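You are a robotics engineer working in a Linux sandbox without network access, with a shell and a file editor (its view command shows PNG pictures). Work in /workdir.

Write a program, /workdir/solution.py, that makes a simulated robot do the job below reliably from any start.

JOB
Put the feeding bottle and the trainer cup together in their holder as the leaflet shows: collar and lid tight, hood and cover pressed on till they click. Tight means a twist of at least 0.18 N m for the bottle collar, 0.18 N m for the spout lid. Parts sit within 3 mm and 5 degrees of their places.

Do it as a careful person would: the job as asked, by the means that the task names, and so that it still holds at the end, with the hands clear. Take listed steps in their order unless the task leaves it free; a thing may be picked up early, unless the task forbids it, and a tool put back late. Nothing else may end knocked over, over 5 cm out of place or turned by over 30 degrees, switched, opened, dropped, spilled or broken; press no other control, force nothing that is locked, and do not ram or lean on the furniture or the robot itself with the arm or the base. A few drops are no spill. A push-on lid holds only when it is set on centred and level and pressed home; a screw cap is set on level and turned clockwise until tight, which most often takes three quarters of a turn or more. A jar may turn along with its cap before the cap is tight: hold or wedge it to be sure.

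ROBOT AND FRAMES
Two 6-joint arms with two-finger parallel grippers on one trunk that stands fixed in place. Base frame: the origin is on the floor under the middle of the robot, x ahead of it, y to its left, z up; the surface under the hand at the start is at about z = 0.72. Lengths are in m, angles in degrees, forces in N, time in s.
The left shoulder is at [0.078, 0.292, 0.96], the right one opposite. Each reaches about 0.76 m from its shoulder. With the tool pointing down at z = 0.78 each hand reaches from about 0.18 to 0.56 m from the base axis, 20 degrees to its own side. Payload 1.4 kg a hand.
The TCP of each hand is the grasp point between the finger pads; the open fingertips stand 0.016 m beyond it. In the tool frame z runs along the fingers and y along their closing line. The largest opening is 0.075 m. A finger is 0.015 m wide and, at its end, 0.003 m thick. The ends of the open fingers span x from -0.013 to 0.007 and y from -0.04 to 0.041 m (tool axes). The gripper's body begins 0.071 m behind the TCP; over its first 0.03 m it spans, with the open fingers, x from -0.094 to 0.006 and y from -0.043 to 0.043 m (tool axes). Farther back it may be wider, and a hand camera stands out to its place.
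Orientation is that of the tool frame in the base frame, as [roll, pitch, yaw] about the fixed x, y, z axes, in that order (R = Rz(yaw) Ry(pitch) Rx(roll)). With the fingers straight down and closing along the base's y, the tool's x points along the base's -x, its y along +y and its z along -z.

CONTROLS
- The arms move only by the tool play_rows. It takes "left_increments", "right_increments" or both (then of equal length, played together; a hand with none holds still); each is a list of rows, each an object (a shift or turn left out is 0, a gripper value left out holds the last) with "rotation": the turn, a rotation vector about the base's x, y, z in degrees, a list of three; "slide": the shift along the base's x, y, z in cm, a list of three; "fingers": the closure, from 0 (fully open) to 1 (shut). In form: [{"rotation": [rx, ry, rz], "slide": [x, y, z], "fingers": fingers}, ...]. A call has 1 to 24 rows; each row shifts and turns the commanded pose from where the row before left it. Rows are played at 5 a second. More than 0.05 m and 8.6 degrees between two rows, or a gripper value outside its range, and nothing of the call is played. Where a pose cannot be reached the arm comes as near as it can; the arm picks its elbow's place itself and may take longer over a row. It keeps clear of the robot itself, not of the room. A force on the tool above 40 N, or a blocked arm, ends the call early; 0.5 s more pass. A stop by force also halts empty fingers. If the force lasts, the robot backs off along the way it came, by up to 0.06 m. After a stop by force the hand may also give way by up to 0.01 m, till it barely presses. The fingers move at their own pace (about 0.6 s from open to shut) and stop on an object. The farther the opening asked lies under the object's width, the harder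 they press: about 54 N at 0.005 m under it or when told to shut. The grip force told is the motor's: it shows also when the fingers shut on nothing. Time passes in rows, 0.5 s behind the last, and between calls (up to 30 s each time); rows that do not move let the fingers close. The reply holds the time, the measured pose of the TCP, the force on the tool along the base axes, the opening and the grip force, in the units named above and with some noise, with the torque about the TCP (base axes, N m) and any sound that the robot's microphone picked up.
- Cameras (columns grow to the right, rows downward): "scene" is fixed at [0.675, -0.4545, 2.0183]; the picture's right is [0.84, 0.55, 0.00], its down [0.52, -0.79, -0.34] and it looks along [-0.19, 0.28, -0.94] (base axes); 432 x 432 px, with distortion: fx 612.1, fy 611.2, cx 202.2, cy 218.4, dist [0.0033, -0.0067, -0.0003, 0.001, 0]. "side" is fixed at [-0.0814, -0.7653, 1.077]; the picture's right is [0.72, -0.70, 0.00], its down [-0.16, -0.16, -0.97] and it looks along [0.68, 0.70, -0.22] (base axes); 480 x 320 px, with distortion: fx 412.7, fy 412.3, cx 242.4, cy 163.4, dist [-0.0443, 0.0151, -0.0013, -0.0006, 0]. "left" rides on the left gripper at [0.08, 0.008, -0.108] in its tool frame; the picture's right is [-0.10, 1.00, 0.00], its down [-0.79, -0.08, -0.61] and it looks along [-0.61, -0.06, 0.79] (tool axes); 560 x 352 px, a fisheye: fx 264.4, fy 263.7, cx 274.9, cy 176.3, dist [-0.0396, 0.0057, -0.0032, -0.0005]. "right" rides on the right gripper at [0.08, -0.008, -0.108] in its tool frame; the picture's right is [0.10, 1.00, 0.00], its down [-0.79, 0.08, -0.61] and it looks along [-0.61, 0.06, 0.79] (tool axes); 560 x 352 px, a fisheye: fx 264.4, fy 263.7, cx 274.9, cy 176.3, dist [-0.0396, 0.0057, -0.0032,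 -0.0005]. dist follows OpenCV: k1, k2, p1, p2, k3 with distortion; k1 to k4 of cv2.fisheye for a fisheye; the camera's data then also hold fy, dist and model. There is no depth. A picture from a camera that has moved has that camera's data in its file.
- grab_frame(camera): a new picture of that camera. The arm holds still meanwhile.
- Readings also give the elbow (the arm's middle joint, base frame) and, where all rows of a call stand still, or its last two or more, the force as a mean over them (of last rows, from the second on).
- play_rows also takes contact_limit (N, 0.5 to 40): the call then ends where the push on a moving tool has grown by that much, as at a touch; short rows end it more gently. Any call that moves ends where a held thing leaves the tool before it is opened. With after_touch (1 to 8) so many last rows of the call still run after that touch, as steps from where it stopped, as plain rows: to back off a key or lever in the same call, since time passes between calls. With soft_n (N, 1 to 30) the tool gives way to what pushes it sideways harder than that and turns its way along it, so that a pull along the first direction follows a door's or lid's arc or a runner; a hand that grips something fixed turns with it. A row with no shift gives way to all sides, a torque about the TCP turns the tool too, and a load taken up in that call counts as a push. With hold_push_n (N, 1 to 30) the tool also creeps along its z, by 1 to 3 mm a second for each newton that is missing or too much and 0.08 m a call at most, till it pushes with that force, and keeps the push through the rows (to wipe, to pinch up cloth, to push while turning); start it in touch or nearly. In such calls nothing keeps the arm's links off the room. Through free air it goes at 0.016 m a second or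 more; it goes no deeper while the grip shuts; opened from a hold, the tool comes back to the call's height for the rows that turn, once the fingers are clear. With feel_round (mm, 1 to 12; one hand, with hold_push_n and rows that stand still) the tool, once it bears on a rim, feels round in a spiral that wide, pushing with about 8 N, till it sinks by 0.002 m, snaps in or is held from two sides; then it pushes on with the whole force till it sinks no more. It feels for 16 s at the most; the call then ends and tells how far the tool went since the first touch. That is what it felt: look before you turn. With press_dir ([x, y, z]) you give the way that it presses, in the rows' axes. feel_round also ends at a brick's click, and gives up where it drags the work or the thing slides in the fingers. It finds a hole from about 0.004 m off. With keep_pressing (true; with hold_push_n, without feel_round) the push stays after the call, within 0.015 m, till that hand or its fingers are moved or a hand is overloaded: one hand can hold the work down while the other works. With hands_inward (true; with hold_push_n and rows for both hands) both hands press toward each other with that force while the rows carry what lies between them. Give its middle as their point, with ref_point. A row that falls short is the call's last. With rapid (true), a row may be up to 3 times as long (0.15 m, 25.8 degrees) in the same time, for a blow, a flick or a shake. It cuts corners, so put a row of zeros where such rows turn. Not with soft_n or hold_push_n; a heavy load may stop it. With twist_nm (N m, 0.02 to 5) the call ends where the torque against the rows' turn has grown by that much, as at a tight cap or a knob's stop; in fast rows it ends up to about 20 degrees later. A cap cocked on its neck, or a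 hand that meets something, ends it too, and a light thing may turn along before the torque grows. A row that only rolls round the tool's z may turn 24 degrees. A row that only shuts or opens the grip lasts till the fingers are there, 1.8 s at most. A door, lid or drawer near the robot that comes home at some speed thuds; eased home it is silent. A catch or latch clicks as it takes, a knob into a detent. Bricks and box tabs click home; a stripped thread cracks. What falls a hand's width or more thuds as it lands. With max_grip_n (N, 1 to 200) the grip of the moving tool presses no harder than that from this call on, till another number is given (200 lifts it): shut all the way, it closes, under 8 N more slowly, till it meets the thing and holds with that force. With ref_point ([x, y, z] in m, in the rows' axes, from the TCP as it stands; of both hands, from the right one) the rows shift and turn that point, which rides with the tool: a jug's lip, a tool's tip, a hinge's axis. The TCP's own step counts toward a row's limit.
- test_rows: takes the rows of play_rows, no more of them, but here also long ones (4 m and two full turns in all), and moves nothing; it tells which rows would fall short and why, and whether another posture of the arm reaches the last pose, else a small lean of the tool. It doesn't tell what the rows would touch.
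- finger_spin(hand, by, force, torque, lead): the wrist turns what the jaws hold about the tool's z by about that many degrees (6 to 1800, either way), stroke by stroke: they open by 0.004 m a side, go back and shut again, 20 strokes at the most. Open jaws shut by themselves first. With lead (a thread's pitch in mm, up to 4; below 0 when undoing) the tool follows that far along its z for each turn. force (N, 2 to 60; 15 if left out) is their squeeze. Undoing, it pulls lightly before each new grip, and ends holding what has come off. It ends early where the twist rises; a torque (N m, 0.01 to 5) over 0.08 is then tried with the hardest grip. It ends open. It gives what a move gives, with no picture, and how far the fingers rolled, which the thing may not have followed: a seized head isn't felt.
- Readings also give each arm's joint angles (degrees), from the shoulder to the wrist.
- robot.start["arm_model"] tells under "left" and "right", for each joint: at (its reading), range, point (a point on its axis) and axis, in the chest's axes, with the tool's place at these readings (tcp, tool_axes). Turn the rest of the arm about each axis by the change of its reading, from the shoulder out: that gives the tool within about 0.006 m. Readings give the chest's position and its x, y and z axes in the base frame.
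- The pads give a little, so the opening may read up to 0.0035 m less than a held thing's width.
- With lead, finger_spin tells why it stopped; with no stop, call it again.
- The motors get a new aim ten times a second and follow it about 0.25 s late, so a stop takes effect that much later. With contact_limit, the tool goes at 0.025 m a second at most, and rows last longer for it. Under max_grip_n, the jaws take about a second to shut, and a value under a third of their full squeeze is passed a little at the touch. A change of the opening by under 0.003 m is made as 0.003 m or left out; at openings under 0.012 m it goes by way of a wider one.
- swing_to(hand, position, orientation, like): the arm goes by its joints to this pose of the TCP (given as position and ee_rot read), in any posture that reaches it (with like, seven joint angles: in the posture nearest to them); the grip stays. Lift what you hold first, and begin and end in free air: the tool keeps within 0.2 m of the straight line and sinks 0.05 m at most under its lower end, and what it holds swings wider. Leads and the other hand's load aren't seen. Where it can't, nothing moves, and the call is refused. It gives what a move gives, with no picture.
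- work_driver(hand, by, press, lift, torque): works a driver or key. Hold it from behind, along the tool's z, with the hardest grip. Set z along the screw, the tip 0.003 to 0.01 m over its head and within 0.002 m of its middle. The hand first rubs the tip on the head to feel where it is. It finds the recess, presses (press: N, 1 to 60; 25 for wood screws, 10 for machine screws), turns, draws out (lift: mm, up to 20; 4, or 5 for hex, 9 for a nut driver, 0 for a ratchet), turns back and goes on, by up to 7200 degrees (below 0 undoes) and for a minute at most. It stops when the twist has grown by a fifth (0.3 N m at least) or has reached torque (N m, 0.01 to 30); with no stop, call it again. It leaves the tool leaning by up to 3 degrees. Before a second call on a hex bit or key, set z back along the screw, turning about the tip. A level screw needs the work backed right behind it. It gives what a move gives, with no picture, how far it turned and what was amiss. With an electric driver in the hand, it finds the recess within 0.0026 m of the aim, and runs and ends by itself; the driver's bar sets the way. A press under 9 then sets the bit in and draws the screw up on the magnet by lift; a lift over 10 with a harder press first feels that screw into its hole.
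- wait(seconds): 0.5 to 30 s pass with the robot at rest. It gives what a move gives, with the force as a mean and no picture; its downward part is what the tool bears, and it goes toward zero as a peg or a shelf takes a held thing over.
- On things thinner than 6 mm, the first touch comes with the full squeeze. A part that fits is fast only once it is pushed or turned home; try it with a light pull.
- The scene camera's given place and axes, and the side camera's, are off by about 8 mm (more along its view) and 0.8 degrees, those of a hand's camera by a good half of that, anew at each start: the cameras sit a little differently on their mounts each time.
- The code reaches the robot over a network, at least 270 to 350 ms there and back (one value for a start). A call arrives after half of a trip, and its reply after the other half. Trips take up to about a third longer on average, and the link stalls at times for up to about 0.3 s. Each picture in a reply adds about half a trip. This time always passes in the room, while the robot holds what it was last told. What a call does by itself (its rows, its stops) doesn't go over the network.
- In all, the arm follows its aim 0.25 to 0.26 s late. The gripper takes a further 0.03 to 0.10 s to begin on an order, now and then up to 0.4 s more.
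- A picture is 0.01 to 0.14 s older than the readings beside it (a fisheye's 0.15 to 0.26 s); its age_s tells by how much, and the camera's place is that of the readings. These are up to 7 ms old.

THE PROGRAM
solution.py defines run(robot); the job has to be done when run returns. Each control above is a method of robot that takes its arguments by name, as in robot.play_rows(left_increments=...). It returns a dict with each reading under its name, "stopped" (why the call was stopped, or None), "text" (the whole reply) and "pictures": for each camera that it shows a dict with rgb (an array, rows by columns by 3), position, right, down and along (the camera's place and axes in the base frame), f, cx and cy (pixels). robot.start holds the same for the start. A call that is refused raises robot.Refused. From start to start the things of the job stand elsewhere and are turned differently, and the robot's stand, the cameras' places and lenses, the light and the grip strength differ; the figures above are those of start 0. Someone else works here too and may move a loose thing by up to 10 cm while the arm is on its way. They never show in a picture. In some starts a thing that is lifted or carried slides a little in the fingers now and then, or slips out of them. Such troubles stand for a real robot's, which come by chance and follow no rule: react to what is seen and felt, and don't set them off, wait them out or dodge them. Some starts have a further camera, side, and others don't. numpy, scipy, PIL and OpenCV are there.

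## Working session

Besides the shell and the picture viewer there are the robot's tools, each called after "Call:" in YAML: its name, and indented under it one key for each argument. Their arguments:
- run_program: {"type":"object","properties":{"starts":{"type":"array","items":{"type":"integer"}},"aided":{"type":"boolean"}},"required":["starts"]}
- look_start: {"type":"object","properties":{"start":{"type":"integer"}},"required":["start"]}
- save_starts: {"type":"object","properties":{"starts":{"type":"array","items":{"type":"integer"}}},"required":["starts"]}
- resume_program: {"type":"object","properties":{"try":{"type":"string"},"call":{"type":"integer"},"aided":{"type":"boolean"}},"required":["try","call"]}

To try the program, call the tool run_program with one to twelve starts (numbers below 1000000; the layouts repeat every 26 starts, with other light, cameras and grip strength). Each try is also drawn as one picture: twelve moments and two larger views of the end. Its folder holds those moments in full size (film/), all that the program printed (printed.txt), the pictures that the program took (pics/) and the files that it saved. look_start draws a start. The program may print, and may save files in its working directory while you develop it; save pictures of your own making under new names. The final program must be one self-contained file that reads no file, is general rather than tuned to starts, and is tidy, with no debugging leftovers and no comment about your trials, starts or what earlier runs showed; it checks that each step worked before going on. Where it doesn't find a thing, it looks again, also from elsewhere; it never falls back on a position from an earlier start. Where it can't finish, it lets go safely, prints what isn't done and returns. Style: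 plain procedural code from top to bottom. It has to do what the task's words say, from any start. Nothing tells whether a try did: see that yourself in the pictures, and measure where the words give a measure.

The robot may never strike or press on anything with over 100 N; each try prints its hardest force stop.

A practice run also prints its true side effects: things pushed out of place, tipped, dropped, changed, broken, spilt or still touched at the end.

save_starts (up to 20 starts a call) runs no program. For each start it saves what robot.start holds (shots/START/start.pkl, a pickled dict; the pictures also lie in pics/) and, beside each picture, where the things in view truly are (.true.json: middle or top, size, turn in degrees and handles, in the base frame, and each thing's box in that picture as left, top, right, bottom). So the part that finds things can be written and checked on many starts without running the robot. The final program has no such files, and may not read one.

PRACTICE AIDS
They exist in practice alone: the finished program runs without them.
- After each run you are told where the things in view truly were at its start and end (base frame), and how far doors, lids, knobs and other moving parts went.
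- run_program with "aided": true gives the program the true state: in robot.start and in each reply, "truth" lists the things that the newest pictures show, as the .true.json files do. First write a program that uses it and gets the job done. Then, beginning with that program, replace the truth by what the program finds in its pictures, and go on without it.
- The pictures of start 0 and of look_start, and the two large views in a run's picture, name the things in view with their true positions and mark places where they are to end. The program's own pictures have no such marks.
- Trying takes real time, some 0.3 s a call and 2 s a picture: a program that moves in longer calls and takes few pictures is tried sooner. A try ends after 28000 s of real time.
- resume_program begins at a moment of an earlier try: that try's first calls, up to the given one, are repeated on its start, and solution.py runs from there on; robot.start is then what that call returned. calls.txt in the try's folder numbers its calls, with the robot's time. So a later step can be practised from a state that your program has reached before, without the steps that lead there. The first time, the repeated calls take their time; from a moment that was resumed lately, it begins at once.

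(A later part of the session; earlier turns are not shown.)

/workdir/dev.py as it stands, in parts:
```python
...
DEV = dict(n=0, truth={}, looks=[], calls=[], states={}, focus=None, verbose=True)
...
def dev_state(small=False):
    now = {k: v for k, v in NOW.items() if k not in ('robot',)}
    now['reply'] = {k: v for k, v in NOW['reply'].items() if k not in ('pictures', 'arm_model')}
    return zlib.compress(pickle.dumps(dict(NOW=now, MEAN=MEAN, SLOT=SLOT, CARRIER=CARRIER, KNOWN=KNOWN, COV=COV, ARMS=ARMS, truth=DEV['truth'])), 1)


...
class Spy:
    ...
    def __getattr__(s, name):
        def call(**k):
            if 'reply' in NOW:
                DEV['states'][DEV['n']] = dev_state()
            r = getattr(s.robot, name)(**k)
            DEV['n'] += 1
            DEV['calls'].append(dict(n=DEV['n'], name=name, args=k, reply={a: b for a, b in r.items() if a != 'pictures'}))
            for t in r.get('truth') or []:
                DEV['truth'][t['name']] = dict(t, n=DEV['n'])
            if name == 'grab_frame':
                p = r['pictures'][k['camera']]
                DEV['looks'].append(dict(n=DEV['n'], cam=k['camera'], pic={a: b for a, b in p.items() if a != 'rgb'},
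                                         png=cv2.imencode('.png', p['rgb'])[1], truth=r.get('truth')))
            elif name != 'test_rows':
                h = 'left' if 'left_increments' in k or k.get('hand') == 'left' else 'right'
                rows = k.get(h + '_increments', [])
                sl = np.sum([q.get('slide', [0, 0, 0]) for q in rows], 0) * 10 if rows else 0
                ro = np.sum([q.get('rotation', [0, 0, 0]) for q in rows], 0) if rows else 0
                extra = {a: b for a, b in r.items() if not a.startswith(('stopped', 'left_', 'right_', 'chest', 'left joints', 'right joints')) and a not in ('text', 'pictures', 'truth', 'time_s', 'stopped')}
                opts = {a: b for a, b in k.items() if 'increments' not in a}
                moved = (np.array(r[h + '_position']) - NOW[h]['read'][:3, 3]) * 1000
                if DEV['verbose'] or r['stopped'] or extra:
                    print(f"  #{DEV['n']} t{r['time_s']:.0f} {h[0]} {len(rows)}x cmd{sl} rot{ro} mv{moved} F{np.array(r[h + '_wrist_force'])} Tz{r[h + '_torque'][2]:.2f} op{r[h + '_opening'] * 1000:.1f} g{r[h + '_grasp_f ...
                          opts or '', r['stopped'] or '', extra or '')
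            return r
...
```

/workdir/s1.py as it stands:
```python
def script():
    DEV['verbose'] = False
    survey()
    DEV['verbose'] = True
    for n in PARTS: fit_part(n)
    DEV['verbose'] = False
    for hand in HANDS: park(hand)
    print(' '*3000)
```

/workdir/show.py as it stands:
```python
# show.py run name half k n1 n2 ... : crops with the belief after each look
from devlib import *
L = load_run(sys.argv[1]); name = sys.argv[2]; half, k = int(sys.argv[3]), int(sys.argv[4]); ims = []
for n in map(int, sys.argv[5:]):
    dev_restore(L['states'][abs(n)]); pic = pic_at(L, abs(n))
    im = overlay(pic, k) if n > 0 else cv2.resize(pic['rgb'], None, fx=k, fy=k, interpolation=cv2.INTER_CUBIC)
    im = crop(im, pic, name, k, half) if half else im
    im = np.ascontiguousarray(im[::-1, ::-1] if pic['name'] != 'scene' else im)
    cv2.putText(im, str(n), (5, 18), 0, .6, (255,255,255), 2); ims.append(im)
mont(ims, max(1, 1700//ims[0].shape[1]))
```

Call:
run_program:
  starts: [0,1,2,3,7,11]
  aided: true

```text
start 0: the program ran to its end; ended at 251 s after 187 calls; force stops 0; side effects: fb teat is still touched; picture: runs/019_start0/film.png
truly, at the start (base frame, m): feeding bottle middle [0.534, 0.118, 0.789], turned -90.0 degrees; vent tube middle [0.554, 0.0, 0.77], turned -90.0 degrees; bottle teat middle [0.432, 0.115, 0.746], turned -90.0 degrees; trainer cup middle [0.538, -0.165, 0.77], turned -90.0 degrees; handle ring middle [0.522, -0.258, 0.759], turned 0.0 degrees; bottle collar middle [0.432, 0.198, 0.737], turned -90.0 degrees; bottle hood middle [0.534, 0.202, 0.747], turned -90.0 degrees; spout lid middle [0.432, -0.178, 0.749], turned -90.0 degrees; spout cover middle [0.414, -0.265, 0.742], turned -90.0 degrees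; twin holder middle [0.452, -0.03, 0.736], turned -90.0 degrees; drying tray middle [0.482, -0.03, 0.752], turned -90.0 degrees; screwdriver middle [0.618, 0.401, 0.733], turned 42.0 degrees; leaflet middle [0.72, -0.25, 0.853], turned -89.0 degrees
truly, at the end (base frame, m): feeding bottle middle [0.453, 0.021, 0.794], turned -105.0 degrees; vent tube middle [0.453, 0.021, 0.825], turned -91.0 degrees; bottle teat middle [0.456, 0.019, 0.899], turned -120.0 degrees; trainer cup middle [0.538, -0.165, 0.77], turned -90.0 degrees; handle ring middle [0.522, -0.258, 0.759], turned 0.0 degrees; bottle collar middle [0.432, 0.198, 0.737], turned -90.0 degrees; bottle hood middle [0.534, 0.202, 0.747], turned -90.0 degrees; spout lid middle [0.432, -0.178, 0.749], turned -90.0 degrees; spout cover middle [0.414, -0.265, 0.742], turned -90.0 degrees; twin holder middle [0.452, -0.03, 0.736], turned -90.0 degrees; drying tray middle [0.482, -0.03, 0.752], turned -90.0 degrees; microfibre cloth middle [0.765, 0.12, 0.726], its own corners [[0.659, 0.159, 0.723], [0.681, 0.022, 0.732], [0.786, 0.189, 0.728], [0.846, 0.219, 0.724]], 62% lying open; leaflet middle [0.72, -0.25, 0.853], turned -89.0 degrees
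truly, parts that move: right teal door handle screw turns from 0 (shut) to 720 (open) degrees: 0 at the start, 0 to 0 on the way, 0 at the end; left teal door pivot pin slides from 0 (shut) to 8 (open) mm: -0 at the start, -0 to -0 on the way, -0 at the end; left teal door handle screw turns from 0 (shut) to 720 (open) degrees: -0 at the start, -0 to -0 on the way, -0 at the end; left pink door pivot pin slides from 0 (shut) to 8 (open) mm: -0 at the start, -0 to -0 on the way, -0 at the end; left orange cabinet door turns from 0 (shut) to 150 (open) degrees: 0 at the start, 0 to 0 on the way, 0 at the end; loose left panel upper front barb slides from 0 (shut) to 4 (open) mm: -0 at the start, -0 to -0 on the way, -0 at the end; loose right panel upper rear barb slides from 0 (shut) to 4 (open) mm: -0 at the start, -0 to -0 on the way, -0 at the end; right orange cabinet door turns from 0 (shut) to 150 (open) degrees: 0 at the start, 0 to 0 on the way, 0 at the end
3.  30.6] rot[-1.3 -1.9  0. ] mv[-1.3  0.6  7.8] F[ 0.3  1.1 -1.9] Tz-0.02 op22.2 g5   
  #175 t237 l 1x cmd[ -1.3   1.1 -16.2] rot[1.3 2.6 0.5] mv[ 1.9 -1.4  1.9] F[-5.9  4.1 -1. ] Tz-0.06 op22.2 g5   
  #176 t238 l 1x cmd[-1.2  1.3 -4.6] rot[ 0.6 -0.2 -0.1] mv[ 0.6  0.1 -4.1] F[1.3 0.1 1.1] Tz-0.01 op22.2 g5   
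  #177 t240 l 1x cmd[-2.4  0.4  1.7] rot[0.3 0.3 0.1] mv[-3.2  1.7 -1.4] F[-1.9  1.  -0.7] Tz-0.03 op22.2 g5   
  #178 t240 l 1x cmd[ 6.4 -3.9  6.5] rot[-1.5 -1.1 -0.2] mv[ 3.2 -1.2  2.7] F[-3.3  1.9 -0.8] Tz0.02 op22.2 g5   
 #179 fit r teat true[  4.  50. 152.] yaw-121.0 tilt1 err[-0.   0.4 -2.1] lean1.1 | vent true[ 1. 51. 55.] yaw-91.0 tilt0 err[ 0.7  0.5 -0. ] lean0.6 | 
 #180 fit l teat true[  4.  50. 152.] yaw-121.0 tilt1 err[-0.7  0.3 -1.2] lean0.4 | vent true[ 1. 51. 55.] yaw-91.0 tilt0 err[ 0.3  0.6 -0. ] lean0.6 | 
  #181 t243 l 1x cmd[-4.8  1.5  2.6] rot[-0.5 -0.8  0.1] mv[-3.1  0.  -3.6] F[ 4.9 -3.5  0.6] Tz-0.03 op22.2 g5   
  #182 t244 l 1x cmd[ 1.3  1.8 -0. ] rot[ 0.  -0.   0.3] mv[1.  1.5 0. ] F[ 1.  -0.4 -1.3] Tz0.02 op22.2 g6   
  #183 t245 l 1x cmd[-0.4 -1.5  1.4] rot[ 0.3 -0.1 -0.1] mv[-0.2 -0.6  0.2] F[ 1.2 -1.7  0.1] Tz-0.01 op22.2 g5   
  #184 t247 l 4x cmd[ -2.    1.6 -22.2] rot[0.8 1.3 0. ] mv[ 1.8 -2.3 -3.3] F[-0.6  0.3  2.4] Tz0.02 op26.4 g9   
 #185 fit r teat true[  4.  49. 145.] yaw-120.0 tilt1 err[-0.3 -0.3 -1.1] lean0.1 | vent true[ 2. 50. 56.] yaw-91.0 tilt1 err[ 0.2  1.1 -1. ] lean0.6 | 
 #186 fit l teat true[  4.  49. 145.] yaw-120.0 tilt1 err[-0.4  1.  -0.9] lean1.0 | vent true[ 2. 50. 56.] yaw-91.0 tilt1 err[ 0.4  0.6 -1. ] lean0.6 | 
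dip -0.0005268186407789612 0.9989725273618079
  #187 t250 l 4x cmd[ 5.3 -3.7 31.1] rot[-1.5 -2.2  0. ] mv[-0.4  0.2  8.9] F[-1.9  1.5 -2.4] Tz-0.03 op26.7 g7   
TROUBLE the teat does not go on
Traceback (most recent call last):
  File "solution.py", line 1455, in run
    start_belief(spy); script()
                       ~~~~~~^^
  File "solution.py", line 1467, in script
    for n in PARTS: fit_part(n)
                    ~~~~~~~~^^^
  File "solution.py", line 1335, in fit_part
    return do_step(name)
  File "solution.py", line 1434, in inner
    return fn(*a, **k)
  File "solution.py", line 1317, in do_step
    set_down(name, hand, final_yaw)
    ~~~~~~~~^^^^^^^^^^^^^^^^^^^^^^^
  File "solution.py", line 1434, in inner
    return fn(*a, **k)
  File "solution.py", line 1194, in set_down
    raise Trouble(f"the {name} does not go on")
<run_path>.Trouble: the teat does not go on

start 1: the program ran to its end; ended at 240 s after 183 calls; force stops 0; side effects: fb teat is still touched; picture: runs/019_start1/film.png
truly, at the start (base frame, m): feeding bottle middle [0.534, 0.168, 0.789], turned -90.0 degrees; vent tube middle [0.554, 0.05, 0.77], turned -90.0 degrees; bottle teat middle [0.432, 0.165, 0.746], turned -90.0 degrees; trainer cup middle [0.538, -0.115, 0.77], turned -90.0 degrees; handle ring middle [0.532, -0.277, 0.744], turned -9.0 degrees; bottle collar middle [0.432, 0.248, 0.737], turned -90.0 degrees; bottle hood middle [0.534, 0.252, 0.747], turned -90.0 degrees; spout lid middle [0.432, -0.128, 0.749], turned -90.0 degrees; spout cover middle [0.414, -0.215, 0.742], turned -90.0 degrees; screwdriver middle [0.58, -0.468, 0.731], turned 84.0 degrees; twin holder middle [0.452, 0.02, 0.736], turned -90.0 degrees; drying tray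 middle [0.482, 0.02, 0.752], turned -90.0 degrees; cabinet top panel middle [0.234, -0.815, 0.74], turned -94.0 degrees
truly, at the end (base frame, m): feeding bottle middle [0.452, 0.072, 0.794], turned -105.0 degrees; vent tube middle [0.453, 0.072, 0.825], turned -75.0 degrees; bottle teat middle [0.456, 0.07, 0.899], turned -121.0 degrees; trainer cup middle [0.538, -0.115, 0.77], turned -90.0 degrees; handle ring middle [0.532, -0.277, 0.744], turned -9.0 degrees; bottle collar middle [0.432, 0.248, 0.737], turned -90.0 degrees; bottle hood middle [0.534, 0.252, 0.747], turned -90.0 degrees; spout lid middle [0.432, -0.128, 0.749], turned -90.0 degrees; spout cover middle [0.414, -0.215, 0.742], turned -90.0 degrees; twin holder middle [0.452, 0.02, 0.736], turned -90.0 degrees; drying tray middle [0.482, 0.02, 0.752], turned -90.0 degrees; microfibre cloth middle [0.765, 0.17, 0.726], its own corners [[0.659, 0.209, 0.723], [0.681, 0.073, 0.732], [0.786, 0.239, 0.728], [0.846, 0.269, 0.724]], 62% lying open; leaflet middle [0.713, -0.212, 0.853], turned -91.0 degrees
truly, parts that move: right pink door pivot pin slides from 0 (shut) to 8 (open) mm: -0 at the start, -0 to -0 on the way, -0 at the end; left teal door pivot pin slides from 0 (shut) to 8 (open) mm: -0 at the start, -0 to -0 on the way, -0 at the end; left teal door handle screw turns from 0 (shut) to 720 (open) degrees: -0 at the start, -0 to -0 on the way, -0 at the end; left pink door pivot pin slides from 0 (shut) to 8 (open) mm: -0 at the start, -0 to -0 on the way, -0 at the end; left orange cabinet door turns from 0 (shut) to 150 (open) degrees: 0 at the start, 0 to 0 on the way, 0 at the end; loose left panel upper front barb slides from 0 (shut) to 4 (open) mm: -0 at the start, -0 to -0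 on the way, -0 at the end; loose right panel upper rear barb slides from 0 (shut) to 4 (open) mm: -0 at the start, -0 to -0 on the way, -0 at the end; left orange door handle screw turns from 0 (shut) to 720 (open) degrees: 0 at the start, 0 to 0 on the way, 0 at the end
75.0 tilt1 err[ 0.3 -0.  -1.1] lean0.7 | 
dip 0.00028336094818760295 0.9573197092083919
  #171 t228 l 4x cmd[ 5.2 -3.4 30.6] rot[-1.3 -2.3 -0.1] mv[ 0.7 -0.9  9.4] F[-0.2  0.3 -0.7] Tz0.00 op22.2 g6   
  #172 t229 l 1x cmd[ -1.    1.7 -16. ] rot[ 1.4  2.8 -0.4] mv[ 0.   0.1 -4. ] F[-4.9  0.8 -1.5] Tz0.05 op22.2 g6   
  #173 t230 l 1x cmd[-2.9  3.9 -1.6] rot[0.9 0.1 0. ] mv[-1.6  2.3 -3. ] F[ 1.6 -1.2  0.5] Tz0.01 op22.2 g6   
  #174 t231 l 1x cmd[ 5.7 -5.5 13. ] rot[-1.5 -1.9 -0.2] mv[-0.1 -0.8  0.3] F[ 0.2 -0.3 -2. ] Tz0.04 op22.2 g6   
  #175 t232 l 1x cmd[1.1 0.5 0.9] rot[-0.1 -0.3  0.8] mv[ 1.6 -0.2  1.5] F[ 0.9 -0.5 -1.9] Tz0.01 op22.2 g7   
 #176 fit r teat true[  2.  50. 149.] yaw-121.0 tilt2 err[ 0.5  0.5 -1.5] lean0.3 | vent true[ 0. 52. 55.] yaw-75.0 tilt0 err[ 1.1 -0.3 -0.1] lean0.7 | 
 #177 fit l teat true[  3.  50. 149.] yaw-121.0 tilt2 err[-1.4  0.4 -0.7] lean0.5 | vent true[ 0. 52. 55.] yaw-75.0 tilt0 err[ 0.7 -0.1 -0.1] lean0.7 | 
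  #178 t234 l 1x cmd[-4.2  3.9 -6.7] rot[0.4 0.3 0.2] mv[-2.1  1.2 -0.9] F[ 3.6 -3.4 -0.1] Tz-0.06 op22.2 g7   
  #179 t235 l 1x cmd[-0.  -0.1 -0. ] rot[ 0. -0. -0.] mv[ 0.3  0.5 -0.6] F[ 1.8 -0.5 -0.5] Tz-0.01 op22.2 g7   
  #180 t237 l 4x cmd[ -2.2  -0.1 -18.3] rot[ 0.7  1.2 -0.1] mv[ 2.9 -1.3 -2.9] F[-0.9  0.9  4. ] Tz-0.03 op22.2 g6   
 #181 fit r teat true[  4.  50. 146.] yaw-121.0 tilt1 err[ 0.1  0.2 -1.7] lean2.4 | vent true[ 2. 51. 56.] yaw-75.0 tilt1 err[-0.2  0.2 -1.1] lean0.7 | 
 #182 fit l teat true[  4.  50. 146.] yaw-121.0 tilt1 err[-0.9  0.8 -1.8] lean1.5 | vent true[ 2. 51. 56.] yaw-75.0 tilt1 err[ 0.6 -0.3 -1. ] lean0.7 | 
dip -0.0003613491371550117 2.215667016669339
  #183 t240 l 4x cmd[ 5.4 -3.  28.5] rot[-1.1 -2.1  0. ] mv[-0.3 -0.8  8. ] F[-1.7  0.6 -2.2] Tz-0.02 op22.2 g6   
TROUBLE the teat does not go on
Traceback (most recent call last):
  File "solution.py", line 1455, in run
    start_belief(spy); script()
                       ~~~~~~^^
  File "solution.py", line 1467, in script
    for n in PARTS: fit_part(n)
                    ~~~~~~~~^^^
  File "solution.py", line 1335, in fit_part
    return do_step(name)
  File "solution.py", line 1434, in inner
    return fn(*a, **k)
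  File "solution.py", line 1317, in do_step
    set_down(name, hand, final_yaw)
    ~~~~~~~~^^^^^^^^^^^^^^^^^^^^^^^
  File "solution.py", line 1434, in inner
    return fn(*a, **k)
  File "solution.py", line 1194, in set_down
    raise Trouble(f"the {name} does not go on")
<run_path>.Trouble: the teat does not go on

start 2: the program ran to its end; ended at 57 s after 32 calls; force stops 0; side effects: fb bottle is still touched; picture: runs/019_start2/film.png
truly, at the start (base frame, m): feeding bottle middle [0.534, 0.268, 0.789], turned -90.0 degrees; vent tube middle [0.554, 0.15, 0.77], turned -90.0 degrees; bottle teat middle [0.432, 0.265, 0.746], turned -90.0 degrees; trainer cup middle [0.538, -0.015, 0.77], turned -90.0 degrees; handle ring middle [0.522, -0.108, 0.759], turned 0.0 degrees; bottle collar middle [0.432, 0.348, 0.737], turned -90.0 degrees; bottle hood middle [0.534, 0.352, 0.747], turned -90.0 degrees; spout lid middle [0.432, -0.028, 0.749], turned -90.0 degrees; spout cover middle [0.414, -0.115, 0.742], turned -90.0 degrees; screwdriver middle [0.58, -0.369, 0.731], turned 84.0 degrees; right pink door pivot pin middle [0.408, 0.799, 0.866], slid to -0.0 (shut 0.0, open 0.008); cabinet top panel middle [0.234, -0.715, 0.74], turned -94.0 degrees
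truly, at the end (base frame, m): feeding bottle middle [0.534, 0.266, 0.79], turned -89.0 degrees; vent tube middle [0.554, 0.15, 0.77], turned -90.0 degrees; bottle teat middle [0.432, 0.265, 0.746], turned -90.0 degrees; trainer cup middle [0.538, -0.015, 0.77], turned -90.0 degrees; handle ring middle [0.522, -0.108, 0.759], turned 0.0 degrees; bottle collar middle [0.432, 0.348, 0.737], turned -90.0 degrees; bottle hood middle [0.534, 0.352, 0.747], turned -90.0 degrees; spout lid middle [0.432, -0.028, 0.749], turned -90.0 degrees; spout cover middle [0.414, -0.115, 0.742], turned -90.0 degrees; twin holder middle [0.452, 0.12, 0.736], turned -90.0 degrees; drying tray middle [0.482, 0.12, 0.752], turned -90.0 degrees; microfibre cloth middle [0.765, 0.27, 0.726], its own corners [[0.659, 0.309, 0.723], [0.681, 0.172, 0.732], [0.786, 0.339, 0.728], [0.846, 0.369, 0.724]], 62% lying open; screwdriver middle [0.58, -0.369, 0.731], turned 84.0 degrees; screwdriver middle [0.618, 0.551, 0.733], turned 42.0 degrees; left teal door pivot pin middle [0.554, 0.647, 0.733], slid to -0.0 (shut 0.0, open 0.008); leaflet middle [0.715, -0.114, 0.853], turned -92.0 degrees
truly, parts that move: right pink door pivot pin slides from 0 (shut) to 8 (open) mm: -0 at the start, -0 to -0 on the way, -0 at the end; left teal door pivot pin slides from 0 (shut) to 8 (open) mm: -0 at the start, -0 to -0 on the way, -0 at the end; left teal door handle screw turns from 0 (shut) to 720 (open) degrees: -0 at the start, -0 to -0 on the way, -0 at the end; left pink door pivot pin slides from 0 (shut) to 8 (open) mm: -0 at the start, -0 to -0 on the way, -0 at the end
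 F[-4.4  1.1 -0.3] Tz-0.04 op72.1 g0   
  #19 t40 l 3x cmd[0. 0. 0.] rot[0. 0. 0.] mv[ 0.9 -0.5 -0.2] F[-3.4  0.3 -0.4] Tz0.00 op72.1 g0 {'max_grip_n': 200}  
 #20 fit l bottle true[ 82. 148.   0.] yaw-90.0 tilt0 err[0.9 0.2 0. ] lean0.2 | BAD ['left']
  #21 t42 l 2x cmd[-4.5 -6.1  3.8] rot[-0.  -1.   0.2] mv[-2.3 -4.5 -1.3] F[ 3.8 -1.   1. ] Tz-0.03 op72.1 g0   
  #22 t43 l 1x cmd[0.1 0.2 0. ] rot[-0.  0.  0.] mv[ 0.   0.  -0.3] F[2.2 0.  1. ] Tz-0.01 op72.1 g0   
  #23 t44 l 1x cmd[0. 0. 0.] rot[-0.  0.  0.] mv[-0.1  0.   0.1] F[1.4 0.4 1.4] Tz-0.04 op72.1 g0   
  #24 t45 l 1x cmd[0. 0. 0.] rot[-0.  0.  0.] mv[ 0.  -0.1  0. ] F[ 2.2 -0.3 -0.1] Tz-0.01 op72.1 g0   
  #25 t48 l 10x cmd[ -0.9   0.1 -71.2] rot[ 0.2  1.7 -0. ] mv[ -0.2   0.  -60.4] F[0.2 0.5 1.4] Tz-0.01 op72.1 g0   
 #26 fit l bottle true[ 82. 148.   0.] yaw-90.0 tilt0 err[ 0.8 -0.   0.1] lean0.2 | BAD ['left']
  #27 t50 l 2x cmd[ 0.5 -0.6  5.4] rot[-0.2 -1.8 -0. ] mv[-3.1  0.1 -6.7] F[ 3.2 -0.3  0. ] Tz-0.03 op72.1 g0   
  #28 t51 l 1x cmd[ 0.2  0.2 -0. ] rot[-0.  0.  0.] mv[0.9 0.1 0.1] F[ 2.9 -1.1  0.5] Tz0.00 op72.1 g0   
  #29 t52 l 1x cmd[ 0.  0. -0.] rot[-0.  0.  0.] mv[0.  0.1 0. ] F[ 2.3 -0.5 -0.2] Tz-0.03 op72.1 g0   
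  #30 t53 l 1x cmd[ 0.  0. -0.] rot[-0.  0.  0.] mv[-0.1  0.   0. ] F[ 2.7 -0.3  0.1] Tz-0.02 op72.1 g0   
 #31 fit l bottle true[ 82. 148.   0.] yaw-90.0 tilt0 err[ 0.6 -0.2  0.2] lean0.2 | BAD ['left']
  #32 t57 l 3x cmd[0. 0. 0.] rot[0. 0. 0.] mv[-0.6  0.3 -0.8] F[ 3.1  0.2 -0.7] Tz-0.03 op45.6 g20 {'max_grip_n': 25}  
TROUBLE the fingers do not hold the bottle
Traceback (most recent call last):
  File "solution.py", line 1455, in run
    start_belief(spy); script()
                       ~~~~~~^^
  File "solution.py", line 1467, in script
    for n in PARTS: fit_part(n)
                    ~~~~~~~~^^^
  File "solution.py", line 1335, in fit_part
    return do_step(name)
  File "solution.py", line 1434, in inner
    return fn(*a, **k)
  File "solution.py", line 1316, in do_step
    pick(name, hand, tilt, yaw)
    ~~~~^^^^^^^^^^^^^^^^^^^^^^^
  File "solution.py", line 1434, in inner
    return fn(*a, **k)
  File "solution.py", line 1154, in pick
    grip(name, hand, step["force"])
    ~~~~^^^^^^^^^^^^^^^^^^^^^^^^^^^
  File "solution.py", line 1125, in grip
    check_grip(name, hand)
    ~~~~~~~~~~^^^^^^^^^^^^
  File "solution.py", line 1119, in check_grip
    raise Trouble(f"the fingers do not hold the {name}")
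<run_path>.Trouble: the fingers do not hold the bottle

start 3: the program ran to its end; ended at 257 s after 179 calls; force stops 0; side effects: fb teat is still touched; picture: runs/019_start3/film.png
truly, at the start (base frame, m): feeding bottle middle [0.534, 0.118, 0.789], turned -90.0 degrees; vent tube middle [0.554, 0.0, 0.77], turned -90.0 degrees; bottle teat middle [0.432, 0.115, 0.746], turned -90.0 degrees; trainer cup middle [0.538, -0.165, 0.77], turned -90.0 degrees; handle ring middle [0.52, -0.316, 0.746], turned -132.0 degrees; bottle collar middle [0.432, 0.198, 0.737], turned -90.0 degrees; bottle hood middle [0.534, 0.202, 0.747], turned -90.0 degrees; spout lid middle [0.432, -0.178, 0.749], turned -90.0 degrees; spout cover middle [0.414, -0.265, 0.742], turned -90.0 degrees; right pink door pivot pin middle [0.408, 0.649, 0.866], slid to -0.0 (shut 0.0, open 0.008); twin holder middle [0.452, -0.03, 0.736], turned -90.0 degrees; drying tray middle [0.482, -0.03, 0.752], turned -90.0 degrees; leaflet middle [0.714, -0.242, 0.853], turned -90.0 degrees; screwdriver middle [0.618, 0.401, 0.733], turned 42.0 degrees; loose right pink cabinet door middle [0.592, 0.677, 0.855], turned 132.0 degrees; screwdriver middle [0.58, -0.519, 0.731], turned 84.0 degrees
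truly, at the end (base frame, m): feeding bottle middle [0.453, 0.021, 0.794], turned -106.0 degrees; vent tube middle [0.453, 0.021, 0.825], turned -91.0 degrees; bottle teat middle [0.454, 0.02, 0.896], turned -116.0 degrees; trainer cup middle [0.538, -0.165, 0.77], turned -90.0 degrees; handle ring middle [0.541, -0.336, 0.736], turned -137.0 degrees; bottle collar middle [0.432, 0.198, 0.737], turned -90.0 degrees; bottle hood middle [0.534, 0.202, 0.747], turned -90.0 degrees; spout lid middle [0.432, -0.178, 0.749], turned -90.0 degrees; spout cover middle [0.414, -0.265, 0.742], turned -90.0 degrees; twin holder middle [0.452, -0.03, 0.736], turned -90.0 degrees; drying tray middle [0.482, -0.03, 0.752], turned -90.0 degrees; microfibre cloth middle [0.765, 0.12, 0.726], its own corners [[0.659, 0.159, 0.723], [0.681, 0.022, 0.732], [0.786, 0.189, 0.728], [0.846, 0.219, 0.724]], 62% lying open; leaflet middle [0.714, -0.242, 0.853], turned -90.0 degrees
truly, parts that move: right pink door pivot pin slides from 0 (shut) to 8 (open) mm: -0 at the start, -0 to -0 on the way, -0 at the end; left teal door pivot pin slides from 0 (shut) to 8 (open) mm: -0 at the start, -0 to -0 on the way, -0 at the end; left teal door handle screw turns from 0 (shut) to 720 (open) degrees: -0 at the start, -0 to -0 on the way, -0 at the end; left pink door pivot pin slides from 0 (shut) to 8 (open) mm: -0 at the start, -0 to -0 on the way, -0 at the end; left orange cabinet door turns from 0 (shut) to 150 (open) degrees: 0 at the start, 0 to 0 on the way, 0 at the end; loose left panel upper front barb slides from 0 (shut) to 4 (open) mm: -0 at the start, -0 to -0 on the way, -0 at the end; left orange door handle screw turns from 0 (shut) to 720 (open) degrees: 0 at the start,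 0 to 0 on the way, 0 at the end
.6  0.2] mv[-2.8  0.8 -0.1] F[ 3.6 -1.6  0. ] Tz-0.02 op22.0 g5   
  #167 t243 l 1x cmd[-0.2  0.4 -3.1] rot[-0.1  0.5 -0.4] mv[-0.9  1.5 -3.5] F[ 0.3 -0.7  0.3] Tz0.00 op22.0 g6   
  #168 t244 l 1x cmd[ 3.1 -3.3  1.9] rot[ 0.  -0.7 -0.4] mv[ 0.9 -1.5  0.4] F[-3.   1.2 -0.8] Tz-0.01 op22.0 g6   
 #169 fit r teat true[  2.  50. 149.] yaw-116.0 tilt1 err[-1.   0.1 -1. ] lean1.4 | vent true[ 1. 51. 55.] yaw-92.0 tilt0 err[-0.3  0.1 -0. ] lean0.5 | 
 #170 fit l teat true[  3.  50. 149.] yaw-116.0 tilt1 err[-2.3  0.5 -0.6] lean1.4 | vent true[ 1. 51. 55.] yaw-92.0 tilt0 err[-0.7  0.3 -0. ] lean0.5 | BAD ['ring']
  #171 t247 l 1x cmd[-3.1  3.6 -9.3] rot[1.3 2.7 0.6] mv[1.5 0.7 3. ] F[-1.   0.  -0.9] Tz0.01 op22.0 g6   
  #172 t248 l 1x cmd[-1.1 -1.5 -0.1] rot[-0.   0.  -0.1] mv[-1.  -1.1 -0.2] F[-0.7  1.5 -0.3] Tz-0.03 op22.0 g5   
  #173 t249 l 1x cmd[ 0.7  0.9 -0. ] rot[ 0.1 -0.1  0.2] mv[0.3 0.4 0. ] F[-1.5  1.4  0.4] Tz0.01 op22.0 g6   
  #174 t250 l 1x cmd[-0.5 -0.6 -0. ] rot[ 0.   0.  -0.1] mv[-0.5 -0.7 -0.1] F[-0.5  0.9  0.5] Tz0.01 op22.0 g5   
  #175 t251 l 1x cmd[ 1.5  2.  -0. ] rot[ 0.  -0.   0.3] mv[ 0.   1.5 -1.1] F[-2.8  1.5 -0.2] Tz-0.02 op22.0 g6   
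  #176 t253 l 6x cmd[ -3.2  -0.8 -12.7] rot[ 0.2  0.2 -0.6] mv[ 0.  -1.6 -6.2] F[-0.7  0.2  1.9] Tz0.01 op22.0 g6   
 #177 fit r teat true[  3.  49. 145.] yaw-116.0 tilt2 err[-1.4  0.3 -1.1] lean0.9 | vent true[ 1. 51. 56.] yaw-92.0 tilt0 err[-0.3  0.  -1. ] lean0.5 | 
 #178 fit l teat true[  3.  49. 145.] yaw-116.0 tilt2 err[-1.8  0.8 -0.8] lean0.4 | vent true[ 1. 51. 56.] yaw-92.0 tilt0 err[-0.3 -0.1 -1. ] lean0.5 | BAD ['ring']
dip -0.0003733814998174625 0.6522698229328265
  #179 t257 l 4x cmd[ 4.  -3.  31.4] rot[-1.6 -2.1  0. ] mv[-0.6  0.6  6.2] F[0.8 0.7 0.3] Tz0.03 op22.0 g6   
TROUBLE the teat does not go on
Traceback (most recent call last):
  File "solution.py", line 1455, in run
    start_belief(spy); script()
                       ~~~~~~^^
  File "solution.py", line 1467, in script
    for n in PARTS: fit_part(n)
                    ~~~~~~~~^^^
  File "solution.py", line 1335, in fit_part
    return do_step(name)
  File "solution.py", line 1434, in inner
    return fn(*a, **k)
  File "solution.py", line 1317, in do_step
    set_down(name, hand, final_yaw)
    ~~~~~~~~^^^^^^^^^^^^^^^^^^^^^^^
  File "solution.py", line 1434, in inner
    return fn(*a, **k)
  File "solution.py", line 1194, in set_down
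    raise Trouble(f"the {name} does not go on")
<run_path>.Trouble: the teat does not go on

start 7: the program ran to its end; ended at 257 s after 181 calls; force stops 0; side effects: fb teat is still touched; picture: runs/019_start7/film.png
truly, at the start (base frame, m): feeding bottle middle [0.584, 0.168, 0.789], turned -90.0 degrees; vent tube middle [0.604, 0.05, 0.77], turned -90.0 degrees; bottle teat middle [0.482, 0.165, 0.746], turned -90.0 degrees; trainer cup middle [0.588, -0.115, 0.77], turned -90.0 degrees; handle ring middle [0.572, -0.208, 0.759], turned 0.0 degrees; bottle collar middle [0.482, 0.248, 0.737], turned -90.0 degrees; bottle hood middle [0.584, 0.252, 0.747], turned -90.0 degrees; spout lid middle [0.482, -0.128, 0.749], turned -90.0 degrees; spout cover middle [0.464, -0.215, 0.742], turned -90.0 degrees; twin holder middle [0.502, 0.02, 0.736], turned -90.0 degrees; drying tray middle [0.532, 0.02, 0.752], turned -90.0 degrees; screwdriver middle [0.63, -0.469, 0.731], turned 84.0 degrees; screwdriver middle [0.668, 0.451, 0.733], turned 42.0 degrees; cabinet top panel middle [0.284, -0.815, 0.74], turned -94.0 degrees
truly, at the end (base frame, m): feeding bottle middle [0.503, 0.072, 0.794], turned -105.0 degrees; vent tube middle [0.503, 0.072, 0.825], turned -75.0 degrees; bottle teat middle [0.506, 0.07, 0.898], turned -121.0 degrees; trainer cup middle [0.588, -0.115, 0.77], turned -90.0 degrees; handle ring middle [0.572, -0.208, 0.759], turned 0.0 degrees; bottle collar middle [0.482, 0.248, 0.737], turned -90.0 degrees; bottle hood middle [0.584, 0.252, 0.747], turned -90.0 degrees; spout lid middle [0.482, -0.128, 0.749], turned -90.0 degrees; spout cover middle [0.464, -0.215, 0.742], turned -90.0 degrees; twin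 holder middle [0.502, 0.02, 0.736], turned -90.0 degrees; drying tray middle [0.532, 0.02, 0.752], turned -90.0 degrees; microfibre cloth middle [0.815, 0.17, 0.726], its own corners [[0.709, 0.209, 0.723], [0.731, 0.072, 0.732], [0.836, 0.239, 0.728], [0.896, 0.269, 0.724]], 62% lying open; leaflet middle [0.764, -0.188, 0.853], turned -89.0 degrees
truly, parts that move: right pink door handle screw turns from 0 (shut) to 720 (open) degrees: 0 at the start, 0 to 0 on the way, 0 at the end; left teal door pivot pin slides from 0 (shut) to 8 (open) mm: -0 at the start, -0 to -0 on the way, -0 at the end; left teal door handle screw turns from 0 (shut) to 720 (open) degrees: -0 at the start, -0 to -0 on the way, -0 at the end; left pink door pivot pin slides from 0 (shut) to 8 (open) mm: -0 at the start, -0 to -0 on the way, -0 at the end; left orange cabinet door turns from 0 (shut) to 150 (open) degrees: 0 at the start, 0 to 0 on the way, 0 at the end; loose left panel upper front barb slides from 0 (shut) to 4 (open) mm: -0 at the start, -0 to -0 on the way, -0 at the end; loose right panel upper rear barb slides from 0 (shut) to 4 (open) mm: -0 at the start, -0 to -0 on the way, -0 at the end
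0 tilt1 err[ 0.9 -0.2 -1. ] lean0.7 | 
dip -0.0006763221245672437 2.8603207890735436
  #169 t243 l 4x cmd[ 4.8 -3.6 24.5] rot[-0.9 -1.7 -0.1] mv[ 0.6  0.1 10. ] F[-0.9  0.3 -0.4] Tz0.01 op26.7 g7   
  #170 t245 l 1x cmd[-3.5 -0.2 -8. ] rot[-0.8 -1.8  0.2] mv[-2.5 -0.2 -7. ] F[ 5.8 -1.9  0.2] Tz0.04 op26.7 g6   
  #171 t246 l 1x cmd[ 1.3  2.5 -0.1] rot[ 0.2 -0.2 -0.3] mv[ 0.6  1.9 -0.5] F[ 2.6 -2.5  0.2] Tz0.02 op26.7 g7   
  #172 t247 l 1x cmd[-1.2 -2.4 -0. ] rot[-0.   0.  -0.3] mv[-0.8 -1.2  0.4] F[ 3.2 -2.5  0.1] Tz-0.01 op26.7 g6   
  #173 t248 l 1x cmd[ 1.2  2.3 -0. ] rot[ 0.1 -0.   0.3] mv[ 0.7  1.3 -0.3] F[ 3.5 -1.8  0.1] Tz0.08 op26.7 g7   
 #174 fit r teat true[  3.  50. 147.] yaw-121.0 tilt0 err[-0.2  0.9 -1.6] lean0.9 | vent true[ 0. 52. 55.] yaw-75.0 tilt0 err[ 1.8 -0.6  0. ] lean0.7 | 
 #175 fit l teat true[  3.  51. 147.] yaw-121.0 tilt0 err[-0.8 -0.  -0.9] lean1.0 | vent true[ 0. 52. 55.] yaw-75.0 tilt0 err[ 1.2 -0.2 -0. ] lean0.8 | 
  #176 t251 l 1x cmd[ -2.3   0.7 -10.3] rot[1.2 2.5 0.2] mv[-2.3  0.2  1.6] F[-3.   1.7  0.3] Tz-0.06 op26.7 g6   
  #177 t252 l 1x cmd[-0.  -0.1 -0.1] rot[-0.4  0.2  0. ] mv[ 1.2  0.7 -0.9] F[-3.3  2.5 -0.5] Tz0.01 op26.7 g7   
  #178 t253 l 4x cmd[ -2.4  -0.6 -12.6] rot[ 0.1  0.2 -0.2] mv[ 1.3 -1.8 -3.6] F[ 0.7 -0.6  3.5] Tz0.02 op26.7 g7   
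 #179 fit r teat true[  4.  50. 145.] yaw-121.0 tilt4 err[-0.7 -0.5 -1.1] lean3.9 | vent true[ 1. 52. 55.] yaw-75.0 tilt0 err[ 0.2 -0.4 -0.1] lean0.8 | 
 #180 fit l teat true[  4.  50. 145.] yaw-121.0 tilt4 err[-0.7  0.7 -0.8] lean2.9 | vent true[ 1. 52. 55.] yaw-75.0 tilt0 err[ 0.2 -0.3 -0.1] lean0.8 | 
dip -0.00030282023396376555 3.5930761771076556
  #181 t257 l 4x cmd[ 4.8 -2.5 29.1] rot[-1. -2.  0.] mv[0.1 0.6 7.7] F[ 0.  -1.3 -1.1] Tz0.01 op26.7 g7   
TROUBLE the teat does not go on
Traceback (most recent call last):
  File "solution.py", line 1455, in run
    start_belief(spy); script()
                       ~~~~~~^^
  File "solution.py", line 1467, in script
    for n in PARTS: fit_part(n)
                    ~~~~~~~~^^^
  File "solution.py", line 1335, in fit_part
    return do_step(name)
  File "solution.py", line 1434, in inner
    return fn(*a, **k)
  File "solution.py", line 1317, in do_step
    set_down(name, hand, final_yaw)
    ~~~~~~~~^^^^^^^^^^^^^^^^^^^^^^^
  File "solution.py", line 1434, in inner
    return fn(*a, **k)
  File "solution.py", line 1194, in set_down
    raise Trouble(f"the {name} does not go on")
<run_path>.Trouble: the teat does not go on

start 11: the program ran to its end; ended at 256 s after 185 calls; force stops 0; side effects: fb teat is still touched; picture: runs/019_start11/film.png
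truly, at the start (base frame, m): feeding bottle middle [0.534, 0.168, 0.789], turned -90.0 degrees; vent tube middle [0.554, 0.05, 0.77], turned -90.0 degrees; bottle teat middle [0.432, 0.165, 0.746], turned -90.0 degrees; trainer cup middle [0.538, -0.115, 0.77], turned -90.0 degrees; handle ring middle [0.522, -0.208, 0.759], turned 0.0 degrees; bottle collar middle [0.432, 0.248, 0.737], turned -90.0 degrees; bottle hood middle [0.534, 0.252, 0.747], turned -90.0 degrees; spout lid middle [0.432, -0.128, 0.749], turned -90.0 degrees; spout cover middle [0.414, -0.215, 0.742], turned -90.0 degrees; twin holder middle [0.452, 0.02, 0.736], turned -90.0 degrees; drying tray middle [0.482, 0.02, 0.752], turned -90.0 degrees; leaflet middle [0.717, -0.189, 0.853], turned -90.0 degrees; screwdriver middle [0.58, -0.469, 0.731], turned 84.0 degrees
truly, at the end (base frame, m): feeding bottle middle [0.453, 0.071, 0.794], turned -106.0 degrees; vent tube middle [0.453, 0.071, 0.825], turned -76.0 degrees; bottle teat middle [0.458, 0.068, 0.901], turned -121.0 degrees; trainer cup middle [0.538, -0.115, 0.77], turned -90.0 degrees; handle ring middle [0.522, -0.208, 0.759], turned 0.0 degrees; bottle collar middle [0.432, 0.248, 0.737], turned -90.0 degrees; bottle hood middle [0.534, 0.252, 0.747], turned -90.0 degrees; spout lid middle [0.432, -0.128, 0.749], turned -90.0 degrees; spout cover middle [0.414, -0.215, 0.742], turned -90.0 degrees; twin holder middle [0.452, 0.02, 0.736], turned -90.0 degrees; drying tray middle [0.482, 0.02, 0.752], turned -90.0 degrees; microfibre cloth middle [0.765, 0.17, 0.726], its own corners [[0.659, 0.209, 0.723], [0.681, 0.072, 0.732], [0.786, 0.239, 0.728], [0.846, 0.269, 0.724]], 62% lying open; leaflet middle [0.717, -0.189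, 0.853], turned -90.0 degrees
truly, parts that move: right pink door pivot pin slides from 0 (shut) to 8 (open) mm: -0 at the start, -0 to -0 on the way, -0 at the end; left teal door pivot pin slides from 0 (shut) to 8 (open) mm: -0 at the start, -0 to -0 on the way, -0 at the end; left pink door pivot pin slides from 0 (shut) to 8 (open) mm: -0 at the start, -0 to -0 on the way, -0 at the end; left orange cabinet door turns from 0 (shut) to 150 (open) degrees: 0 at the start, 0 to 0 on the way, 0 at the end; loose left panel upper front barb slides from 0 (shut) to 4 (open) mm: -0 at the start, -0 to -0 on the way, -0 at the end; left orange door handle screw turns from 0 (shut) to 720 (open) degrees: 0 at the start, 0 to 0 on the way, 0 at the end
tilt1 err[ 0.5  0.6 -1. ] lean0.7 | 
dip 0.0007158873635818661 0.7902804970886604
  #173 t243 l 4x cmd[ 7.1 -4.2 29.7] rot[-1.4 -2.3 -0. ] mv[ 0.2 -0.1  7.3] F[-0.1 -0.5 -1.2] Tz-0.01 op21.8 g5   
  #174 t244 l 1x cmd[ -2.6   1.9 -17.1] rot[ 1.3  2.7 -0.2] mv[-1.8  0.4 -3.3] F[-4.6  2.7 -0.9] Tz0.03 op21.8 g6   
 #175 fit r teat true[  3.  47. 148.] yaw-121.0 tilt1 err[ 0.7  0.8 -0.7] lean0.3 | vent true[ 1. 51. 55.] yaw-75.0 tilt0 err[ 1.2 -0.5  0. ] lean0.7 | 
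 #176 fit l teat true[  3.  47. 148.] yaw-121.0 tilt1 err[-0.1  0.9 -0.2] lean0.5 | vent true[ 1. 51. 55.] yaw-75.0 tilt0 err[ 0.7  0.1 -0. ] lean0.8 | 
  #177 t247 l 1x cmd[-1.5  3.9  7.2] rot[-0.4 -1.9  0.1] mv[-0.6  2.  -2.9] F[ 3.  -1.8 -0.6] Tz-0.03 op21.8 g6   
  #178 t248 l 1x cmd[-3.5  0.1 -0.9] rot[-0.   0.9 -0.2] mv[-1.8  1.  -0.3] F[ 2.9 -1.7 -0.2] Tz-0.02 op21.8 g5   
  #179 t249 l 1x cmd[ 2.4 -1.5  0.7] rot[-0.3 -0.6 -0. ] mv[ 0.4 -0.4  0.1] F[ 3.2 -2.7  0.3] Tz0.02 op21.8 g5   
  #180 t250 l 1x cmd[-1.1  2.1 -0.2] rot[0.8 0.1 0.2] mv[-0.8  0.8 -0.3] F[ 0.9 -0.4 -0.7] Tz0.06 op21.8 g5   
  #181 t251 l 1x cmd[ 2.2 -1.1  0.3] rot[-0.3 -0.5  0.1] mv[0.5 0.  0.1] F[ 1.5 -1.  -0.3] Tz0.01 op21.8 g5   
  #182 t253 l 3x cmd[ -1.2  -0.7 -12.7] rot[-0.1  0.8 -0.1] mv[ 4.4 -2.8 -0.1] F[ 0.9 -1.1  3.5] Tz0.07 op21.8 g6   
 #183 fit r teat true[  5.  48. 146.] yaw-121.0 tilt0 err[ 0.7  0.4 -1.1] lean0.2 | vent true[ 3. 49. 56.] yaw-76.0 tilt2 err[-0.5  1.5 -1. ] lean0.8 | 
 #184 fit l teat true[  5.  48. 146.] yaw-121.0 tilt0 err[-0.4  1.2 -1.4] lean0.9 | vent true[ 3. 49. 56.] yaw-76.0 tilt2 err[ 0.8  0.7 -0.9] lean0.7 | 
dip -4.647227226993976e-05 0.6163785994246089
  #185 t256 l 4x cmd[ 6.1 -3.5 23.4] rot[-0.9 -1.6  0. ] mv[ 1.6 -0.4  9.2] F[ 1.1 -1.4 -1.3] Tz0.03 op21.8 g5   
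TROUBLE the teat does not go on
Traceback (most recent call last):
  File "solution.py", line 1455, in run
    start_belief(spy); script()
                       ~~~~~~^^
  File "solution.py", line 1467, in script
    for n in PARTS: fit_part(n)
                    ~~~~~~~~^^^
  File "solution.py", line 1335, in fit_part
    return do_step(name)
  File "solution.py", line 1434, in inner
    return fn(*a, **k)
  File "solution.py", line 1317, in do_step
    set_down(name, hand, final_yaw)
    ~~~~~~~~^^^^^^^^^^^^^^^^^^^^^^^
  File "solution.py", line 1434, in inner
    return fn(*a, **k)
  File "solution.py", line 1194, in set_down
    raise Trouble(f"the {name} does not go on")
<run_path>.Trouble: the teat does not go on
```

```bash
cd /workdir; python3 - <<'E'
s=open('dev.py').read()
s=s.replace("    DEV['states'][DEV['n']] = dev_state()\n    pickle.dump","    print(' '*3000)\n    DEV['states'][DEV['n']] = dev_state()\n    pickle.dump")
open('dev.py','w').write(s)
E
grep -E "fit|dip|down|rest" runs/019_start7/printed.txt | sed -n '/teat true/,$p' | head -16 | cut -c1-200; python3 show.py 019_start7 teat 32 6 174 -174 179 -179; cp tmp/a.png tmp/b.png;  python3 show.py 019_start2 bottle 0 1 -20 20 31
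```

```text
 #109 fit l teat true[-20. 145.   0.] yaw-90.0 tilt0 err[0.5 0.1 0. ] lean0.1 | vent true[-1. 53. 55.] yaw-75.0 tilt0 err[ 0.7 -0.4 -0.1] lean0.7 | 
 #111 fit l teat true[-20. 145.   0.] yaw-90.0 tilt0 err[ 0.6  0.1 -0. ] lean0.1 | ?vent true[-1. 53. 55.] yaw-75.0 tilt0 err[ 0.8 -0.4 -0.2] lean0.7 | 
 #116 fit l teat true[-20. 145.   0.] yaw-90.0 tilt0 err[ 0.6  0.2 -0.1] lean0.1 | ?vent true[-1. 53. 55.] yaw-75.0 tilt0 err[ 0.8 -0.4 -0.2] lean0.7 | 
 #118 fit l teat true[-20. 145.   0.] yaw-90.0 tilt0 err[ 1.   0.5 -0.3] lean0.1 | ?vent true[-1. 53. 55.] yaw-75.0 tilt0 err[ 0.9 -0.4 -0.2] lean0.7 | 
== #118 set_down teat left -30.00083738415843
 #120 fit l teat true[-21. 146.  16.] yaw-90.0 tilt0 err[-0.8  0.1 -0.1] lean0.4 | ?vent true[-1. 53. 55.] yaw-75.0 tilt0 err[ 0.6 -0.4 -0.1] lean0.6 | 
 #126 fit r teat true[  0.  52. 157.] yaw-120.0 tilt1 err[-0.3 -0.6 -1.9] lean0.7 | vent true[-1. 53. 55.] yaw-75.0 tilt0 err[ 0.7 -0.5 -0.1] lean0.6 | 
 #127 fit l teat true[  0.  52. 157.] yaw-120.0 tilt1 err[-0.1  0.5 -1.3] lean0.8 | vent true[-1. 53. 55.] yaw-75.0 tilt0 err[ 0.7 -0.3 -0.1] lean0.7 | 
 #132 fit r teat true[ -2.  52. 146.] yaw-121.0 tilt0 err[ 0.1  1.1 -1. ] lean0.3 | vent true[-1. 53. 55.] yaw-75.0 tilt0 err[ 0.8 -0.3 -0.1] lean0.7 | 
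 #133 fit l teat true[ -2.  52. 146.] yaw-121.0 tilt0 err[-0.6  1.2 -0.3] lean0.2 | vent true[-1. 53. 55.] yaw-75.0 tilt0 err[ 0.8 -0.2 -0.1] lean0.8 | 
 #139 fit r teat true[  4.  49. 146.] yaw-121.0 tilt2 err[-1.1  0.8 -1.2] lean1.0 | vent true[ 1. 52. 56.] yaw-75.0 tilt1 err[-0.1  0.1 -1.1] lean0.8 | 
 #140 fit l teat true[  4.  49. 146.] yaw-121.0 tilt2 err[-1.7  1.1 -0.6] lean1.0 | vent true[ 1. 52. 56.] yaw-75.0 tilt1 err[ 0.6  0.  -1. ] lean0.7 | 
dip 0.0007854085377697693 1.6607900275277403
 #146 fit r teat true[  3.  49. 150.] yaw-121.0 tilt1 err[ 0.5  0.9 -2. ] lean0.1 | vent true[ 0. 52. 55.] yaw-75.0 tilt0 err[ 0.8  0.4 -0.1] lean0.8 | 
 #147 fit l teat true[  3.  49. 150.] yaw-121.0 tilt1 err[-0.1  0.8 -1. ] lean0.1 | vent true[ 0. 52. 55.] yaw-75.0 tilt0 err[ 0.3  0.5 -0.1] lean0.8 | 
 #154 fit r teat true[  3.  50. 146.] yaw-121.0 tilt1 err[ 0.8  0.2 -1.1] lean1.2 | vent true[ 2. 51. 56.] yaw-75.0 tilt1 err[-0.6  0.7 -1.1] lean0.8 | 
```

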